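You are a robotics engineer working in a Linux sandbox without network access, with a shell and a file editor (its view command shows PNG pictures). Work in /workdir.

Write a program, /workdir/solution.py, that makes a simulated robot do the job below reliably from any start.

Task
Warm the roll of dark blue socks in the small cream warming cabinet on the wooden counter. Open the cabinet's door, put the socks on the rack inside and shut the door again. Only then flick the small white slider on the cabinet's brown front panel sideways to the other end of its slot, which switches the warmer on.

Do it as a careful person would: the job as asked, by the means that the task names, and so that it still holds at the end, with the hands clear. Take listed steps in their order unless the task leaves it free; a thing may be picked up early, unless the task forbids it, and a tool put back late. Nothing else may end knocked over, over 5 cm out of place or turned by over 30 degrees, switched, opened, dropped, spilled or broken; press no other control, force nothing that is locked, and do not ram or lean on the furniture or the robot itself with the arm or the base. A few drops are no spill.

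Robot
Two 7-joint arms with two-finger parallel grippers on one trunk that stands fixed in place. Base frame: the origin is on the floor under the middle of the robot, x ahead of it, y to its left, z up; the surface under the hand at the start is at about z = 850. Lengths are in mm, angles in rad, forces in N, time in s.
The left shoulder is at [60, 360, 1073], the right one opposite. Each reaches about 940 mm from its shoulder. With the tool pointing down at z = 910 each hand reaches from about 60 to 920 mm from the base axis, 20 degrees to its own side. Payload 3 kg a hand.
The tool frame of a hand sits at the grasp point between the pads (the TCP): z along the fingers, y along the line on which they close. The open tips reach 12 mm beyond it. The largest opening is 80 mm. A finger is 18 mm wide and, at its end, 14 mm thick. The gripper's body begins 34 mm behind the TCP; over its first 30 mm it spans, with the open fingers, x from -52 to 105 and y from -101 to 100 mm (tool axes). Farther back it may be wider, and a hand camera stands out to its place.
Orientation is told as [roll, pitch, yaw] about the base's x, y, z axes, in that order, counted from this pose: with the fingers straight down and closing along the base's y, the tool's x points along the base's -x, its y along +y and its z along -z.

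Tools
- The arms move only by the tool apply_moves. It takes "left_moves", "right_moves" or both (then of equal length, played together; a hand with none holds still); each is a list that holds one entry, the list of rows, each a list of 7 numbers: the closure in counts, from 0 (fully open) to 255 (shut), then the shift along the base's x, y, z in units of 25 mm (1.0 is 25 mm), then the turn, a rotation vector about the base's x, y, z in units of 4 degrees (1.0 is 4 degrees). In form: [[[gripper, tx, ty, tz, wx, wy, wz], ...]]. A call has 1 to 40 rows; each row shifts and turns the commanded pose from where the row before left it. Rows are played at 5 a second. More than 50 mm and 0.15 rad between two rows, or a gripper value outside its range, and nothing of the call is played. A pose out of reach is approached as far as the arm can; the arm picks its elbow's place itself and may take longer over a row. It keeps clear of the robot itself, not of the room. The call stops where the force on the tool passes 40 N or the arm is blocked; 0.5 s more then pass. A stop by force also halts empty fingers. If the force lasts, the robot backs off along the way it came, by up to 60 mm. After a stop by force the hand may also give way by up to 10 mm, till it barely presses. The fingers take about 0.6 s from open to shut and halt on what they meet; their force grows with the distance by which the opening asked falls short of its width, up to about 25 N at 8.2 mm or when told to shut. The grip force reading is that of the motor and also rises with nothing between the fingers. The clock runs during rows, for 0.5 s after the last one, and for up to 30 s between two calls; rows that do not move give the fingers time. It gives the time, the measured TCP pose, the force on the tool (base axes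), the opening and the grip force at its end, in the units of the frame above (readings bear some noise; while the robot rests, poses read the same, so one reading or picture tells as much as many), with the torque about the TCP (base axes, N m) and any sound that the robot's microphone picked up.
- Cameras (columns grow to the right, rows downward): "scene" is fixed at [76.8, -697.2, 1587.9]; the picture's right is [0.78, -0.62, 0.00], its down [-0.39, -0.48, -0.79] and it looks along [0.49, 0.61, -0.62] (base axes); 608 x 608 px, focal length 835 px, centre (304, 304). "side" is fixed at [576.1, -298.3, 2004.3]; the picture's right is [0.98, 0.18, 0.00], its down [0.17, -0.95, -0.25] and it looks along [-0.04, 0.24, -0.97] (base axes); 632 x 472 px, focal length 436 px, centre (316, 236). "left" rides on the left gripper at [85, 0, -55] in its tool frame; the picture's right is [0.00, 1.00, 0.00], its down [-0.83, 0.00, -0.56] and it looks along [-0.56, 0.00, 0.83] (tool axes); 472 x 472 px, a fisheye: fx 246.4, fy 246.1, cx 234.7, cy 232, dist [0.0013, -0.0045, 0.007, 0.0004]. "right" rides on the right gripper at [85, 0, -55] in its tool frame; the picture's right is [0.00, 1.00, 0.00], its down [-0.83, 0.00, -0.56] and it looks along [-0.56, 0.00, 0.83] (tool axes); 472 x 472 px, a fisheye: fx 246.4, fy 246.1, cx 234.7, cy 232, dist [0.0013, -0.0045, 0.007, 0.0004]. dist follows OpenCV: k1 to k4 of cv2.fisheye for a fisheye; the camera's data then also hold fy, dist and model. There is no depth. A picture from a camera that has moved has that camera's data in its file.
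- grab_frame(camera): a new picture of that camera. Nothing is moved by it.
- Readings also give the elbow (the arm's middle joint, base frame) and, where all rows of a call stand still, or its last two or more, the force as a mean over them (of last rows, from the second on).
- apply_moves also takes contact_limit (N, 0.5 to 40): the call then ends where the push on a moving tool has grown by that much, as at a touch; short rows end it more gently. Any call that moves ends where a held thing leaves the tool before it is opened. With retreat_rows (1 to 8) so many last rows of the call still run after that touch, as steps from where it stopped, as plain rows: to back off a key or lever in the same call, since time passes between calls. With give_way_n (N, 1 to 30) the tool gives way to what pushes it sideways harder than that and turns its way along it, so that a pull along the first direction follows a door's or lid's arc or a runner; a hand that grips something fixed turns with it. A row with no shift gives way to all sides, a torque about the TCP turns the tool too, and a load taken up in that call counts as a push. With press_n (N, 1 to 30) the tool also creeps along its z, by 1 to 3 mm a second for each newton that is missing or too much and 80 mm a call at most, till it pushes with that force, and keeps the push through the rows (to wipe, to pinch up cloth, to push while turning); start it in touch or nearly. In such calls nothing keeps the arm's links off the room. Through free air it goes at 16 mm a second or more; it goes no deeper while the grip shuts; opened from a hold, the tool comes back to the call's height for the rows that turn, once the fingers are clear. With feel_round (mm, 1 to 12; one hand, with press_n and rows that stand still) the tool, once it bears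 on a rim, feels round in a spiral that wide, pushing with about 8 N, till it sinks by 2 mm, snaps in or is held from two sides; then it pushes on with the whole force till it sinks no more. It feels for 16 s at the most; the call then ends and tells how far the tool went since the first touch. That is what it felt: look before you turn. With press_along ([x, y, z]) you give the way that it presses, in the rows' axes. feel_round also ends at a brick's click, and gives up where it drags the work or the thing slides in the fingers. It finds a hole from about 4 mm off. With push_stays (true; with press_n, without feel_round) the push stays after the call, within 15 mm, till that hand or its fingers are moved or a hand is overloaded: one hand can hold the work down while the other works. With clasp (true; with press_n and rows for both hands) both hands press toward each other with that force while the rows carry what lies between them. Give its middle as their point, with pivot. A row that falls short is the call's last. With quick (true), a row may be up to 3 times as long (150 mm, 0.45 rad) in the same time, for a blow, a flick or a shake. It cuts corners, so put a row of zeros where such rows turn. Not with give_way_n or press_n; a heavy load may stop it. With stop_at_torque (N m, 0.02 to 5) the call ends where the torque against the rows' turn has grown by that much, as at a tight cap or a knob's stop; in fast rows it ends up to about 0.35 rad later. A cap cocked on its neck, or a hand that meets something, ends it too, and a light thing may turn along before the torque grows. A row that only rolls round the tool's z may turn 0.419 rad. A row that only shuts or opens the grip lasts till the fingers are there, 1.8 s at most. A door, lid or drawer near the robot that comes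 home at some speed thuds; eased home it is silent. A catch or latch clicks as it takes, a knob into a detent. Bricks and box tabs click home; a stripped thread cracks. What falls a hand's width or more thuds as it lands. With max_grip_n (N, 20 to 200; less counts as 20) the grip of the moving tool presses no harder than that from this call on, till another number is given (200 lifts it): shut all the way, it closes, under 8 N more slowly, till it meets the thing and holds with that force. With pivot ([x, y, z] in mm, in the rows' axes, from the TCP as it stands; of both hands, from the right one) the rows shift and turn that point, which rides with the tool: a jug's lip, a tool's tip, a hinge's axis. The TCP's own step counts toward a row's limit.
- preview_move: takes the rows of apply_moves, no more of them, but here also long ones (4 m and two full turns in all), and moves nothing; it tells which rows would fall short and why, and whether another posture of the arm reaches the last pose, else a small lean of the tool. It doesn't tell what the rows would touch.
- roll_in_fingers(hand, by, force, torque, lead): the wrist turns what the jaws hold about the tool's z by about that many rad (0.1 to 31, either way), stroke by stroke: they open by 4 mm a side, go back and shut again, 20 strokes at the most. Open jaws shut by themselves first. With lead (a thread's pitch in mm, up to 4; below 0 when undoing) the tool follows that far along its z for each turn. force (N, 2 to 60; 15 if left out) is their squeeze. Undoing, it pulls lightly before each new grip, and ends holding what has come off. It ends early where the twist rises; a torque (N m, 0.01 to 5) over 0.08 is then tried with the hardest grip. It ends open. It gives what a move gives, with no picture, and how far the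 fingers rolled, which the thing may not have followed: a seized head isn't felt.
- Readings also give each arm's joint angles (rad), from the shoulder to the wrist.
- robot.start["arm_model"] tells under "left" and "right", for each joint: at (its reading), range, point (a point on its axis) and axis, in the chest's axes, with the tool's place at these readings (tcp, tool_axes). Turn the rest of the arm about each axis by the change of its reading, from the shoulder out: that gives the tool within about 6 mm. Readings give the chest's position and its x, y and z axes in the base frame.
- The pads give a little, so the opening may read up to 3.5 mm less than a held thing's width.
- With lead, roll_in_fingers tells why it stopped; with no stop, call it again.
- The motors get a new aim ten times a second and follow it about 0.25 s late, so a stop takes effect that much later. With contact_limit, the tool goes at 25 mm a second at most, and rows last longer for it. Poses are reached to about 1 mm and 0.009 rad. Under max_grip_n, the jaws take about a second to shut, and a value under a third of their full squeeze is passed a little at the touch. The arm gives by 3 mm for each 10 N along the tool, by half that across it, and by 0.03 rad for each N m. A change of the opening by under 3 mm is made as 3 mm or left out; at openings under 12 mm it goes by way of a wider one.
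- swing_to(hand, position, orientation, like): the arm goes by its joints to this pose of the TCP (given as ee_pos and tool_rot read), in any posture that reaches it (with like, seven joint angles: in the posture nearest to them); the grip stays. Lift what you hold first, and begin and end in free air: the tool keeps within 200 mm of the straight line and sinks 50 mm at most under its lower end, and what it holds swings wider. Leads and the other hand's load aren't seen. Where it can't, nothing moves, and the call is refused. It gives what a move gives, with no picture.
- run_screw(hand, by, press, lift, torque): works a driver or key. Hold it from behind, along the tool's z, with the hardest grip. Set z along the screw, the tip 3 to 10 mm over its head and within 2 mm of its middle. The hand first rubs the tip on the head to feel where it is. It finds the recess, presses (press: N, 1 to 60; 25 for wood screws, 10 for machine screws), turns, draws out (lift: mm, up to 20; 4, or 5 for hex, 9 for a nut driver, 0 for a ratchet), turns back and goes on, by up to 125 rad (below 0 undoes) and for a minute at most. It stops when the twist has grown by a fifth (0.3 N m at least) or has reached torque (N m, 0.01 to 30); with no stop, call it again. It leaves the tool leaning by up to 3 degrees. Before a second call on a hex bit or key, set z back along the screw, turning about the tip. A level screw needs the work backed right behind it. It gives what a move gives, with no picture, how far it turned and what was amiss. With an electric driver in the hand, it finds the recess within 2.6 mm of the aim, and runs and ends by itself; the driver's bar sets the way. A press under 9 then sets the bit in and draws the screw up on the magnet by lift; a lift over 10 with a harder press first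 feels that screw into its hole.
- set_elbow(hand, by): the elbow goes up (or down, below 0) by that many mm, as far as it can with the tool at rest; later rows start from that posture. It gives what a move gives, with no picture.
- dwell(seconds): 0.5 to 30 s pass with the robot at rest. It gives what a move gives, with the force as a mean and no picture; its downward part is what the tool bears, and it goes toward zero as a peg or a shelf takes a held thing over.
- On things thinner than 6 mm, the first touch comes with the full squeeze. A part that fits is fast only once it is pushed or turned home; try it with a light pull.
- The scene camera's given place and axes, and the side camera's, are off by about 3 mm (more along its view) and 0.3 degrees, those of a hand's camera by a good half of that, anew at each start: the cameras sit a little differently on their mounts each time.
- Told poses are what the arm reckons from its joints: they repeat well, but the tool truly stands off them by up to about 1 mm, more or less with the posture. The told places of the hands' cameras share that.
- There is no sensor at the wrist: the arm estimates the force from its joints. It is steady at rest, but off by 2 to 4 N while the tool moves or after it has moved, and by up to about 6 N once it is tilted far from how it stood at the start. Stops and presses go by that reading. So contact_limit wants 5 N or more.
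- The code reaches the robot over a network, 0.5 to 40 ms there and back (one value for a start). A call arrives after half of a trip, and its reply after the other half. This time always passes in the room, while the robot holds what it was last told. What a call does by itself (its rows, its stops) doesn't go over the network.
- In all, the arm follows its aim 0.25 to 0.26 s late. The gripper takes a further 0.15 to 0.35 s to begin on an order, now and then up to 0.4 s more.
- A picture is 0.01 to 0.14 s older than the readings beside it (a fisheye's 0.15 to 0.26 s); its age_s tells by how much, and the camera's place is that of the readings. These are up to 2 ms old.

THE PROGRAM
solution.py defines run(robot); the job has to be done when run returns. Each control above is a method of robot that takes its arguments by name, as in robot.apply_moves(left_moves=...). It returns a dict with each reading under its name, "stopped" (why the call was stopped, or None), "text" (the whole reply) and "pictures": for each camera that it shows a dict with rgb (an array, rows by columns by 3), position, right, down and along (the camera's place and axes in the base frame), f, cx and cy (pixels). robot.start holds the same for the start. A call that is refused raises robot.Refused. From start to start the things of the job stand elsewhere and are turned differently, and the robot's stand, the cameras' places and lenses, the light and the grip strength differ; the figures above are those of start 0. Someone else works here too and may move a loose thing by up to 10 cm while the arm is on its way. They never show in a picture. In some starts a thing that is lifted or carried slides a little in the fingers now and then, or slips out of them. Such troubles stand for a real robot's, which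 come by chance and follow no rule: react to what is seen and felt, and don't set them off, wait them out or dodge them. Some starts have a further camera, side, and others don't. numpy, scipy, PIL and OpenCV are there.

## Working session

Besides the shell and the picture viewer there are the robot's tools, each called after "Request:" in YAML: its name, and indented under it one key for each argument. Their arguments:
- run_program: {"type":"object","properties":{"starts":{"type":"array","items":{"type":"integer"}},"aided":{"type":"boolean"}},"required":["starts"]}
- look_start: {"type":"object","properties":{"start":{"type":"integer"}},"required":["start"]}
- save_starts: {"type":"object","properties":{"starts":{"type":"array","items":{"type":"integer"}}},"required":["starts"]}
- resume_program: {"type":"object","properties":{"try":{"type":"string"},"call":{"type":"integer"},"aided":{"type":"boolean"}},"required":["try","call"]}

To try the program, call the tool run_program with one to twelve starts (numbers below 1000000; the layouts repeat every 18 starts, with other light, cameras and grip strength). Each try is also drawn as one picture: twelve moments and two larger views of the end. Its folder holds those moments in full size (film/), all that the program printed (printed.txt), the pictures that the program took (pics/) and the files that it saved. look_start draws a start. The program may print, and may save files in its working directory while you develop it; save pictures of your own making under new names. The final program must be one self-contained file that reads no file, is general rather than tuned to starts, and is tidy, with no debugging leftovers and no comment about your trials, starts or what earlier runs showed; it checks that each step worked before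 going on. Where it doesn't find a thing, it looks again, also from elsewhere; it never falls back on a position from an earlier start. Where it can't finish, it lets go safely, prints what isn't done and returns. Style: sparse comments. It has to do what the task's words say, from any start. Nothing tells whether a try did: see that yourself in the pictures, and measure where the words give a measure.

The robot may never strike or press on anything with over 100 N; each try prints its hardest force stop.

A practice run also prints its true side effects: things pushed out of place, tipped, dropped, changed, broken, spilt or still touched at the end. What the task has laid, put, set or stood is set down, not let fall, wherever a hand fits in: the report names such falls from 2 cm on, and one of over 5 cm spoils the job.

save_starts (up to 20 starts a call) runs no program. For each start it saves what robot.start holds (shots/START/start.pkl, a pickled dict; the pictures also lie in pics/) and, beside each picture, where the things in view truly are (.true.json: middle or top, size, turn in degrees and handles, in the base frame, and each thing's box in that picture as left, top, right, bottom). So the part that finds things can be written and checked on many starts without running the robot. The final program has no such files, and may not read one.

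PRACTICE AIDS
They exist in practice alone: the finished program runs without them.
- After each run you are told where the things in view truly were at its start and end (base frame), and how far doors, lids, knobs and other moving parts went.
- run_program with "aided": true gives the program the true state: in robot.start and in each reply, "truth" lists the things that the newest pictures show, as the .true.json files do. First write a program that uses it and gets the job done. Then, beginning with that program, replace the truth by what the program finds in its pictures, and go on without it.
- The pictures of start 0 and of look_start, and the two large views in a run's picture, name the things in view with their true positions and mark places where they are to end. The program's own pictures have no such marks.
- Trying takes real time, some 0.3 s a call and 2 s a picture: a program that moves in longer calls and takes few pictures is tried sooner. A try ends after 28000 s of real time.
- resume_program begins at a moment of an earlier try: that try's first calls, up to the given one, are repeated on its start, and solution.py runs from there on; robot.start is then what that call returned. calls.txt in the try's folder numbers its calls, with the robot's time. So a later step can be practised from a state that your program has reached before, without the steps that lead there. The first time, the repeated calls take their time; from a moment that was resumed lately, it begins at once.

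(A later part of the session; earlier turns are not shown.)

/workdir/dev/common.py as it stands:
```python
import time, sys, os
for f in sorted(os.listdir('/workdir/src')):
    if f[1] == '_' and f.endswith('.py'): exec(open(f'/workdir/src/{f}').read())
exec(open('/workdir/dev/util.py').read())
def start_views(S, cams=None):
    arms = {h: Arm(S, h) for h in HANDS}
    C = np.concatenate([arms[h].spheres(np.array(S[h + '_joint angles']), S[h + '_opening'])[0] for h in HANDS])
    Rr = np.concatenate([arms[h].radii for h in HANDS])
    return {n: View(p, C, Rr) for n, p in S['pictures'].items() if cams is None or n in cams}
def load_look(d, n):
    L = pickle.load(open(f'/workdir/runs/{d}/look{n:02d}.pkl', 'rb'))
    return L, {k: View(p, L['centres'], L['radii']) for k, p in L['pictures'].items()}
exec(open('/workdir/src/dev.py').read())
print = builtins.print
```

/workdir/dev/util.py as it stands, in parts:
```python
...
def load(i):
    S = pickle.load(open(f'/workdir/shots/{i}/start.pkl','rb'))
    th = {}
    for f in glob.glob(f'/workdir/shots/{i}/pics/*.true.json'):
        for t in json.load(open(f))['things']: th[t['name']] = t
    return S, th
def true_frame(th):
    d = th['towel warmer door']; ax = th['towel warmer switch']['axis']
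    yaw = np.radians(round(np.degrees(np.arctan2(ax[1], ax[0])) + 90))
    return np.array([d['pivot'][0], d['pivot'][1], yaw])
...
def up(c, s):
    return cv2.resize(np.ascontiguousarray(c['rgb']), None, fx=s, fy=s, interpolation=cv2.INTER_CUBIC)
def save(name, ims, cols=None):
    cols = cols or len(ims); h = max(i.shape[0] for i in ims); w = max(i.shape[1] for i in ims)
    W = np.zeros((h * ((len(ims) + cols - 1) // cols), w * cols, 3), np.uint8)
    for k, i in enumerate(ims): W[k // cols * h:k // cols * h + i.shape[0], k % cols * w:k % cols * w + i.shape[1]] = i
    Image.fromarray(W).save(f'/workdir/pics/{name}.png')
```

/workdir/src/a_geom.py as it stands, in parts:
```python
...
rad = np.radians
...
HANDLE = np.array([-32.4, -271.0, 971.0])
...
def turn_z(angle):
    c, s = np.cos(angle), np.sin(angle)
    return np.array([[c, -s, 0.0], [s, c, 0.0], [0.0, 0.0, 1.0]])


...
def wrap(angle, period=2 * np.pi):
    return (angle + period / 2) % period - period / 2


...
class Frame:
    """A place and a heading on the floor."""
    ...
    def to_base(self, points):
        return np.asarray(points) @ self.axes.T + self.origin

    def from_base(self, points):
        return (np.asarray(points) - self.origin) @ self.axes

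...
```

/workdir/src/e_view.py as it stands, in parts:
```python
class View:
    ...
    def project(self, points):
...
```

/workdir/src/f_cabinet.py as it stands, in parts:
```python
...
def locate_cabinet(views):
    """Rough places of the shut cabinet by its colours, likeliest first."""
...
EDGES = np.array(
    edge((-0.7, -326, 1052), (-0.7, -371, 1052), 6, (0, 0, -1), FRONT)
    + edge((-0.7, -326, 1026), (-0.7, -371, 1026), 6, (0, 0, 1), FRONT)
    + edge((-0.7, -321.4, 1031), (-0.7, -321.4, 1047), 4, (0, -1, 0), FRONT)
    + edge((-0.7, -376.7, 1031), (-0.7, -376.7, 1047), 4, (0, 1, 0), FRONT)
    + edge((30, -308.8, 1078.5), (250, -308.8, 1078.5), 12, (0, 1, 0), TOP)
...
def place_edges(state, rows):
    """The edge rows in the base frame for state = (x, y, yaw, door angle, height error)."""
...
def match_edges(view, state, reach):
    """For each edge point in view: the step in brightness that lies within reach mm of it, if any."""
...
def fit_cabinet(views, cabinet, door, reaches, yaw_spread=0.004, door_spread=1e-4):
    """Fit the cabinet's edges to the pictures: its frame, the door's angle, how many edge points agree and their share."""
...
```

```bash
cd /workdir; grep -v "^ SW" runs/010_start6/printed.txt | cut -c1-210 | head -90
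```

```text
STEP find the cabinet
FIT survey [735.3 338. ] -0.11 door 0.0 212 0.85 err [2.8 0.1] -0.11 door 0.0
SOCKS (array([-122., -597.,  880.]), 100, 0) 0.98 err [-4.   3.3 -0. ] -5
STEP open the door
PLAN handle ('left', (-20, 0, 60, True), 1.0, '[ 1.64  0.66 -1.19  2.05  2.54  0.28  1.2 ]')
REST right [ 97. 134.  77. 133.  84. 131. 128. 128. 126.]
ROUTE right 42 2
  r swing 0.01 t 5.1 [460.1, -279.1, 1219.3] F [1.0, -0.7, 0.4] op 80.0 0.1  door 0.0 sw 0.0 socks [610.0, -255.0, 880.0] 105.0 0 
  l play3 t 6.9 [588.1, 283.4, 1160.5] F [-0.4, -0.2, -1.9] op 34.2 0.1  door 0.0 sw 0.0 socks [610.0, -255.0, 880.0] 105.0 0 
ROUTE left 42 3
  l swing 0.02 t 8.8 [597.3, 122.5, 1095.0] F [-0.5, -0.1, 0.3] op 34.2 0.1  door 0.0 sw 0.0 socks [610.0, -255.0, 880.0] 105.0 0 
  l swing 0.04 t 10.3 [596.6, 17.9, 1036.6] F [-2.6, -2.8, 0.7] op 34.2 0.0  door 0.0 sw 0.0 socks [610.0, -255.0, 880.0] 105.0 0 
  l swing 0.02 t 11.9 [582.1, -24.6, 977.1] F [-3.1, -0.3, 0.6] op 34.2 0.0  door 0.0 sw 0.0 socks [610.0, -255.0, 880.0] 105.0 0 
  l swing 0.05 t 13.5 [544.1, -26.4, 943.8] F [-3.1, -1.2, -0.2] op 34.2 0.0  door 0.0 sw 0.0 socks [610.0, -255.0, 880.0] 105.0 0 
  l swing 0.02 t 14.7 [649.7, 86.1, 1003.7] F [-3.2, 0.0, -1.1] op 34.2 0.0  door 0.0 sw 0.0 socks [610.0, -255.0, 880.0] 105.0 0 
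LOOK 1 ('left',) 15.7
FIT refit [730.9 339.5] -0.05 door 0.0 67 0.96 err [-1.3  1.5] -0.05 door 0.0
FOLLOW 0.83
  l play1 t 16.8 [645.4, 88.5, 1003.0] F [-2.2, 0.4, 0.1] op 34.2 0.1  door 0.0 sw 0.0 socks [610.0, -255.0, 880.0] 105.0 0 
  l play4 t 19.9 [698.0, 68.6, 970.6] F [-3.3, 1.3, -0.9] op 34.2 0.1  door 0.0 sw 0.0 socks [610.0, -255.0, 880.0] 105.0 0 
  l play3 t 21.5 [698.2, 68.6, 970.5] F [-3.0, 2.6, -1.1] op 9.9 23.0  door 0.0 sw 0.0 socks [610.0, -255.0, 880.0] 105.0 0 
  l play9 t 23.8 [665.7, 74.7, 970.4] F [-2.4, -1.4, -0.6] op 9.9 24.0  door 7.0 sw 0.0 socks [610.0, -255.0, 880.0] 105.0 0 
  l play6 t 29.1 [575.9, 115.6, 970.3] F [-1.4, -1.8, -0.4] op 9.9 23.1  door 27.8 sw 0.0 socks [610.0, -255.0, 880.0] 105.0 0 
  l play6 t 33.6 [507.3, 185.3, 970.5] F [1.8, 1.0, -1.1] op 9.9 23.3  door 48.5 sw 0.0 socks [610.0, -255.0, 880.0] 105.0 0 
  l play6 t 38.1 [467.5, 275.3, 970.5] F [3.1, -1.8, -1.8] op 9.9 22.9  door 69.4 sw 0.0 socks [610.0, -255.0, 880.0] 105.0 0 
  l play6 t 42.6 [462.2, 373.1, 970.7] F [4.0, -4.8, 1.6] op 9.9 22.7  door 90.2 sw 0.0 socks [610.0, -255.0, 880.0] 105.0 0 
  l play3 t 45.2 [462.3, 373.4, 969.3] F [-3.1, -3.3, 1.5] op 33.9 0.0  door 90.3 sw 0.0 socks [610.0, -255.0, 880.0] 105.0 0 
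  l play3 t 46.3 [461.0, 426.3, 1000.6] F [-1.7, -1.9, 0.4] op 33.9 0.1  door 90.3 sw 0.0 socks [610.0, -255.0, 880.0] 105.0 0 
STEP put the socks on the rack
LOOK 2 () 47.4
SOCKS (array([-119., -595.,  880.]), 109, 0) 0.98 err [-0.8  2.8 -0. ] 4
PLAN socks ('left', (1, 24, -190, -140, 100), 0.57, '[-0.02  0.85  0.86  1.83 -0.55 -0.04 -3.43]')
REST right [ 97.  97.  82. 136.  89. 133. 132. 129. 112.]
ROUTE right 42 2
  r swing 0.01 t 54.3 [456.1, -461.8, 1218.9] F [0.4, 0.2, 0.6] op 80.0 0.1  door 90.3 sw 0.0 socks [610.0, -255.0, 880.0] 105.0 0 
  l play3 t 56.1 [461.0, 425.7, 1000.2] F [-1.3, -1.8, 1.5] op 79.8 0.0  door 90.3 sw 0.0 socks [610.0, -255.0, 880.0] 105.0 0 
ROUTE left 42 5
  l swing 0.10 t 58.1 [527.8, 456.2, 1038.4] F [-1.4, 0.4, 1.0] op 79.8 0.1  door 90.3 sw 0.0 socks [610.0, -255.0, 880.0] 105.0 0 
  l swing 0.03 t 59.5 [603.6, 459.5, 1091.6] F [-1.0, -0.6, 0.0] op 79.8 0.0  door 90.3 sw 0.0 socks [610.0, -255.0, 880.0] 105.0 0 
  l swing 0.04 t 60.8 [682.1, 424.3, 1142.3] F [-0.7, 0.9, 0.1] op 79.8 0.1  door 90.3 sw 0.0 socks [610.0, -255.0, 880.0] 105.0 0 
  l swing 0.08 t 62.3 [757.6, 349.5, 1169.6] F [-2.6, 3.0, 0.3] op 79.8 0.0  door 90.3 sw 0.0 socks [610.0, -255.0, 880.0] 105.0 0 
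  l swing 0.05 t 63.9 [644.9, 242.1, 1151.9] F [-0.2, 2.2, -0.7] op 79.8 0.0  door 90.3 sw 0.0 socks [610.0, -255.0, 880.0] 105.0 0 
  l swing 0.04 t 65.5 [686.9, 74.2, 1171.4] F [-2.7, 1.5, 1.3] op 79.8 0.0  door 90.3 sw 0.0 socks [610.0, -255.0, 880.0] 105.0 0 
  l swing 0.03 t 67.1 [684.0, -94.4, 1139.4] F [-3.1, 0.3, 1.2] op 79.8 0.2  door 90.3 sw 0.0 socks [610.0, -255.0, 880.0] 105.0 0 
  l swing 0.01 t 68.6 [661.3, -215.3, 1137.6] F [-2.4, -1.5, 0.4] op 79.8 0.0  door 90.3 sw 0.0 socks [610.0, -255.0, 880.0] 105.0 0 
  l swing 0.01 t 70.0 [635.7, -197.5, 1018.2] F [-1.9, -2.2, 0.8] op 79.8 0.0  door 90.3 sw 0.0 socks [610.0, -255.0, 880.0] 105.0 0 
  l swing 0.08 t 71.3 [588.1, -186.2, 975.3] F [-3.1, -1.4, 1.2] op 79.8 0.0  door 90.3 sw 0.0 socks [610.0, -255.0, 880.0] 105.0 0 
LOOK 3 ('left',) 72.3
SOCKS (array([-117., -591.,  880.]), -75, 0) 1.0 err [ 2.2  0.5 -0. ] 0
FOLLOW -0.52
LOOK 4 () 73.6
SOCKS (array([-118., -592.,  880.]), -76, 0) 1.0 err [ 1.9  1.5 -0.1] -1
PLAN socks ('left', (1, -12, -160, -140, 100), 0.49, '[ 1.21  0.63 -0.53  1.7   1.68  0.63  1.35]')
REST right [140.  38.  48. 140.  90. 136. 135. 133. 132.]
ROUTE left 42 4
  l swing 0.01 t 82.7 [596.8, -174.8, 998.5] F [-3.3, -1.3, -0.8] op 79.8 0.1  door 90.3 sw 0.0 socks [610.0, -255.0, 880.0] 105.0 0 
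  l swing 0.01 t 84.2 [606.4, -150.0, 1039.0] F [-1.3, -1.5, -0.5] op 79.8 0.0  door 90.3 sw 0.0 socks [610.0, -255.0, 880.0] 105.0 0 
  l swing 0.02 t 85.8 [610.1, -113.5, 1092.7] F [-1.7, -3.0, 0.3] op 79.8 0.0  door 90.3 sw 0.0 socks [610.0, -255.0, 880.0] 105.0 0 
  l swing 0.01 t 87.1 [635.0, -111.0, 1095.2] F [-2.9, -2.1, 0.1] op 79.8 0.1  door 90.3 sw 0.0 socks [610.0, -255.0, 880.0] 105.0 0 
  l swing 0.01 t 88.5 [652.4, -117.7, 1112.6] F [-2.0, -1.4, 0.9] op 79.8 0.1  door 90.3 sw 0.0 socks [610.0, -255.0, 880.0] 105.0 0 
  l swing 0.04 t 89.9 [640.3, -128.7, 1057.6] F [-3.1, -1.4, 0.6] op 79.8 0.0  door 90.3 sw 0.0 socks [610.0, -255.0, 880.0] 105.0 0 
  l swing 0.04 t 91.3 [625.0, -142.4, 1015.2] F [-1.5, -0.6, 0.8] op 79.8 0.0  door 90.3 sw 0.0 socks [610.0, -255.0, 880.0] 105.0 0 
  l swing 0.05 t 92.7 [609.8, -159.3, 987.7] F [-3.4, -1.8, -0.5] op 79.8 0.1  door 90.3 sw 0.0 socks [610.0, -255.0, 880.0] 105.0 0 
  l swing 0.00 t 94.1 [594.4, -181.4, 974.7] F [-2.2, -2.2, 1.7] op 79.8 0.0  door 90.3 sw 0.0 socks [610.0, -255.0, 880.0] 105.0 0 
LOOK 5 ('left',) 95.2
SOCKS (array([-117., -592.,  880.]), 105, 0) 1.0 err [ 2.   0.3 -0.1] 0
FOLLOW 0.45
  l play4 t 97.9 [599.7, -198.8, 938.2] F [-3.5, -1.7, 1.9] op 79.8 0.0  door 90.3 sw 0.0 socks [712.0, -225.0, 880.0] 85.0 8 
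LOOK 6 ('left',) 98.9
SOCKS (array([ -20., -562.,  880.]), 87, 0) 1.0 err [ 3.2  2.  -1. ] 2
  l play3 t 100.3 [594.5, -181.5, 975.2] F [-1.9, -2.5, -0.8] op 79.8 0.1  door 90.3 sw 0.0 socks [706.0, -225.0, 881.0] 85.0 19 
LOOK 7 () 101.4
SOCKS (array([ -21., -562.,  880.]), 83, 0) 1.0 err [ 2.6  1.3 -1. ] -2
PLAN socks None
PLAN socks ('left', (0, -12, -160, -155, 100), 0.68, '[ 1.67  0.74 -1.    1.9   2.6  -0.38  1.6 ]')
PLAN socks ('right', (0, 0, 0, 0), 0.93, '[-0.06  0.43  0.32  1.68 -0.15  1.06 -1.15]')
REST left [-95.  64.  62. 116.  69. 114. 112. 112. 110.]
ROUTE left 42 3
  l swing 0.05 t 112.8 [605.2, -147.3, 1056.9] F [-2.5, -3.8, -0.5] op 79.8 0.0  door 90.3 sw 0.0 socks [706.0, -225.0, 881.0] 85.0 19 
  l swing 0.03 t 114.2 [635.8, 63.7, 1139.6] F [-2.8, -1.4, 0.0] op 79.8 0.1  door 90.3 sw 0.0 socks [706.0, -225.0, 881.0] 85.0 19 
  l swing 0.00 t 115.6 [580.3, 275.4, 1188.6] F [-1.4, -1.7, 0.2] op 79.8 0.0  door 90.3 sw 0.0 socks [706.0, -225.0, 881.0] 85.0 19 
  l swing 0.01 t 117.1 [455.8, 460.8, 1219.1] F [0.9, -0.4, 0.5] op 79.8 0.1  door 90.3 sw 0.0 socks [706.0, -225.0, 881.0] 85.0 19 
ROUTE right 42 2
  r swing 0.02 t 118.7 [611.4, -370.2, 1137.5] F [0.2, 0.0, 1.5] op 80.0 0.1  door 90.3 sw 0.0 socks [706.0, -225.0, 881.0] 85.0 19 
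  r swing 0.01 t 120.2 [709.5, -221.2, 1002.9] F [0.2, -0.5, 0.9] op 80.0 0.0  door 90.3 sw 0.0 socks [706.0, -225.0, 881.0] 85.0 19 
LOOK 8 ('right',) 121.2
SOCKS (array([ -17., -565.,  880.]), 85, 0) 1.0 err [ 0. -3. -1.] 0
FOLLOW 0.86
  r play4 t 124.3 [713.7, -227.3, 955.0] F [1.1, 0.1, 1.8] op 80.0 0.0  door 90.3 sw 0.0 socks [706.0, -225.0, 881.0] 85.0 19 
LOOK 9 ('right',) 125.3
```

```bash
cd /workdir; cat > dev/t23.py <<'E'
exec(open('/workdir/dev/common.py').read())
def err(f,cab): return np.r_[cab.from_base(f.to_base(HANDLE))[:2]-HANDLE[:2],np.degrees(wrap(f.yaw-cab.yaw))].round(1)
for spec in sys.argv[1:]:
    i,side=spec.split(':'); i=int(i); cams=None if side=='s' else ['scene','left','right']
    S,th=load(i); cab=Frame(*true_frame(th)); t=time.time(); V=list(start_views(S,cams).values())
    fs=locate_cabinet(V)
    fit=lambda f:fit_cabinet(V,f,0,(25,14,8,4,3),0.06)
    r=[fit(f) for f in fs]; b=max(r,key=lambda x:x[2])
    tr=fit_cabinet(V,cab,0,(8,4,3),0.01)
    print(spec,'first',err(b[0],cab),b[2],round(b[3],2),'truth',err(tr[0],cab),tr[2],round(tr[3],2))
    for name,base in (('colour',fs[0]),('best',b[0])):
      out=[]
      for dx,dy,turn in [(20,0,0),(-20,0,0),(0,20,0),(0,-20,0),(0,0,5),(0,0,-5)]:
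        mid=base.to_base((dx,dy-250,0)); yaw=base.yaw+rad(turn)
        f=fit(Frame(*(mid+turn_z(yaw)@(0,250,0))[:2],yaw)); out.append((f[2],round(float(f[3]),2),*err(f[0],cab).tolist()))
      print('   ',name,sorted(out)[::-1][:3])
E
OMP_NUM_THREADS=1 python3 dev/t23.py 1:n 1:s 5:s 5:n 17:s 31:s 12:n 14:n 46:n 42:s 22:n
```

```text
1:n first [ 4.5  4.8 -5.4] 139 0.6 truth [-2.8 -2.5 -0.2] 136 0.58
    colour [(149, 0.64, 5.0, 6.8, 0.4), (136, 0.58, -2.2, -1.7, -0.5), (135, 0.58, -2.6, -2.2, -0.3)]
    best [(143, 0.61, 3.9, 4.6, -4.0), (139, 0.6, 0.5, 0.6, -3.3), (138, 0.59, -3.1, -2.7, -0.4)]
1:s first [-0.2  2.   0.2] 227 0.66 truth [-1.6 -0.4  0. ] 204 0.6
    colour [(229, 0.67, 0.2, 2.6, 0.1), (229, 0.67, 0.1, 2.5, 0.2), (229, 0.67, 0.0, 2.3, 0.3)]
    best [(230, 0.67, 0.1, 2.4, 0.2), (229, 0.67, -0.1, 2.1, 0.2), (229, 0.67, -0.2, 1.7, 0.3)]
5:s first [-4.3 -6.7 -0.5] 184 0.6 truth [-0.7 -2.8  0.1] 217 0.71
    colour [(200, 0.66, -2.4, -4.1, -0.1), (192, 0.63, -3.5, -5.1, -0.4), (173, 0.57, -1.0, -5.6, 0.1)]
    best [(218, 0.71, -0.7, -2.8, 0.1), (218, 0.71, -0.7, -2.8, 0.0), (217, 0.71, -0.7, -2.8, 0.1)]
5:n first [-0.6 -2.8  0. ] 194 0.72 truth [-0.6 -2.8  0. ] 193 0.71
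    colour [(194, 0.72, -0.6, -2.8, -0.0), (193, 0.71, -0.6, -2.8, 0.0), (193, 0.71, -0.6, -2.8, 0.0)]
    best [(194, 0.72, -0.6, -2.8, -0.0), (193, 0.71, -0.6, -2.8, 0.1), (193, 0.71, -0.6, -2.8, 0.0)]
17:s first [19.3 -8.8  2.8] 110 0.35 truth [-2.  -0.5 -0.1] 265 0.96
    colour [(265, 0.96, -2.0, -0.5, -0.1), (190, 0.64, -0.2, 0.3, -2.1), (138, 0.47, 12.9, -7.5, 3.6)]
    best [(266, 0.96, -2.0, -0.6, -0.1), (265, 0.96, -2.0, -0.5, -0.0), (265, 0.96, -2.0, -0.5, -0.1)]
31:s first [-2.5 -0.3  0.1] 175 0.57 truth [-2.5 -0.   0.1] 180 0.58
    colour [(180, 0.58, -2.3, -0.2, 0.2), (175, 0.57, -2.5, -0.4, 0.2), (174, 0.56, -2.5, -0.3, 0.1)]
    best [(176, 0.57, -2.5, -0.2, 0.1), (176, 0.57, -2.5, -0.2, 0.1), (175, 0.57, -2.5, -0.4, 0.2)]
12:n first [-0.5 -0.5  0.1] 198 0.72 truth [-0.6 -0.5  0.2] 200 0.73
    colour [(218, 0.8, 0.0, -0.2, -0.0), (199, 0.73, -0.5, -0.5, 0.2), (199, 0.73, -0.5, -0.6, 0.3)]
    best [(201, 0.73, -0.5, -0.6, 0.3), (201, 0.73, -0.6, -0.7, 0.3), (200, 0.73, -0.5, -0.6, 0.3)]
14:n first [ 1.3  1.4 -0.9] 160 0.7 truth [-0.1 -0.3 -0. ] 131 0.57
    colour [(163, 0.71, 1.4, 1.5, -1.0), (161, 0.71, 1.3, 1.4, -0.9), (155, 0.68, 3.7, 5.1, -2.3)]
    best [(159, 0.7, 1.3, 1.4, -0.9), (159, 0.7, 1.3, 1.4, -1.0), (159, 0.7, 1.3, 1.3, -0.9)]
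46:n first [ 0.7 -0.6 -0.3] 160 0.69 truth [ 0.7 -0.8 -0.2] 159 0.69
    colour [(161, 0.7, 0.7, -0.6, -0.3), (161, 0.7, 0.7, -0.6, -0.3), (161, 0.7, 0.6, -0.6, -0.4)]
    best [(161, 0.7, 0.7, -0.6, -0.3), (160, 0.69, 0.7, -0.7, -0.2), (160, 0.69, 0.7, -0.7, -0.2)]
42:s first [-0.   3.   0.1] 191 0.74 truth [-0.1  2.9  0.1] 192 0.74
    colour [(190, 0.73, -0.1, 3.0, 0.1), (187, 0.72, 0.0, 3.0, 0.2), (186, 0.72, -0.0, 3.0, 0.2)]
    best [(190, 0.73, -0.1, 3.0, 0.1), (188, 0.73, -0.1, 2.8, 0.2), (187, 0.72, -0.0, 3.0, 0.2)]
22:n first [-1.4 -0.5  0. ] 179 0.98 truth [-1.8 -0.1 -0.1] 180 0.97
    colour [(180, 0.97, -1.7, -0.2, -0.1), (180, 0.97, -1.8, -0.1, -0.1), (163, 0.9, -1.0, -0.7, 0.1)]
    best [(181, 0.97, -1.8, -0.1, -0.1), (181, 0.97, -1.8, -0.1, -0.2), (181, 0.97, -1.8, -0.2, -0.2)]
```

```bash
cd /workdir; cat > dev/t24.py <<'E'
exec(open('/workdir/dev/common.py').read())
ims=[]
for i in map(int,sys.argv[1:]):
    S,th=load(i); cab=Frame(*true_frame(th)); V=start_views(S,['scene','left','right'])
    for n,v in V.items():
        im=up(S['pictures'][n],1.0 if n=='scene' else 608/472); s=im.shape[0]/v.rgb.shape[0]
        state=np.array([*cab.origin[:2],cab.yaw,0,0])
        seen,found,rim,target,way,noise=match_edges(v,state,3)
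        px=v.project(place_edges(state,EDGES)[0]+rim)
        for p,a,b in zip(px,seen,found):
            if a: cv2.circle(im,tuple(((p+.5)*s-.5).round().astype(int).tolist()),1,(0,255,0) if b else (255,0,0),-1)
        ims.append(im)
save('ov',ims,3)
E
OMP_NUM_THREADS=1 python3 dev/t24.py 1 31
```

```text
(no output)
```

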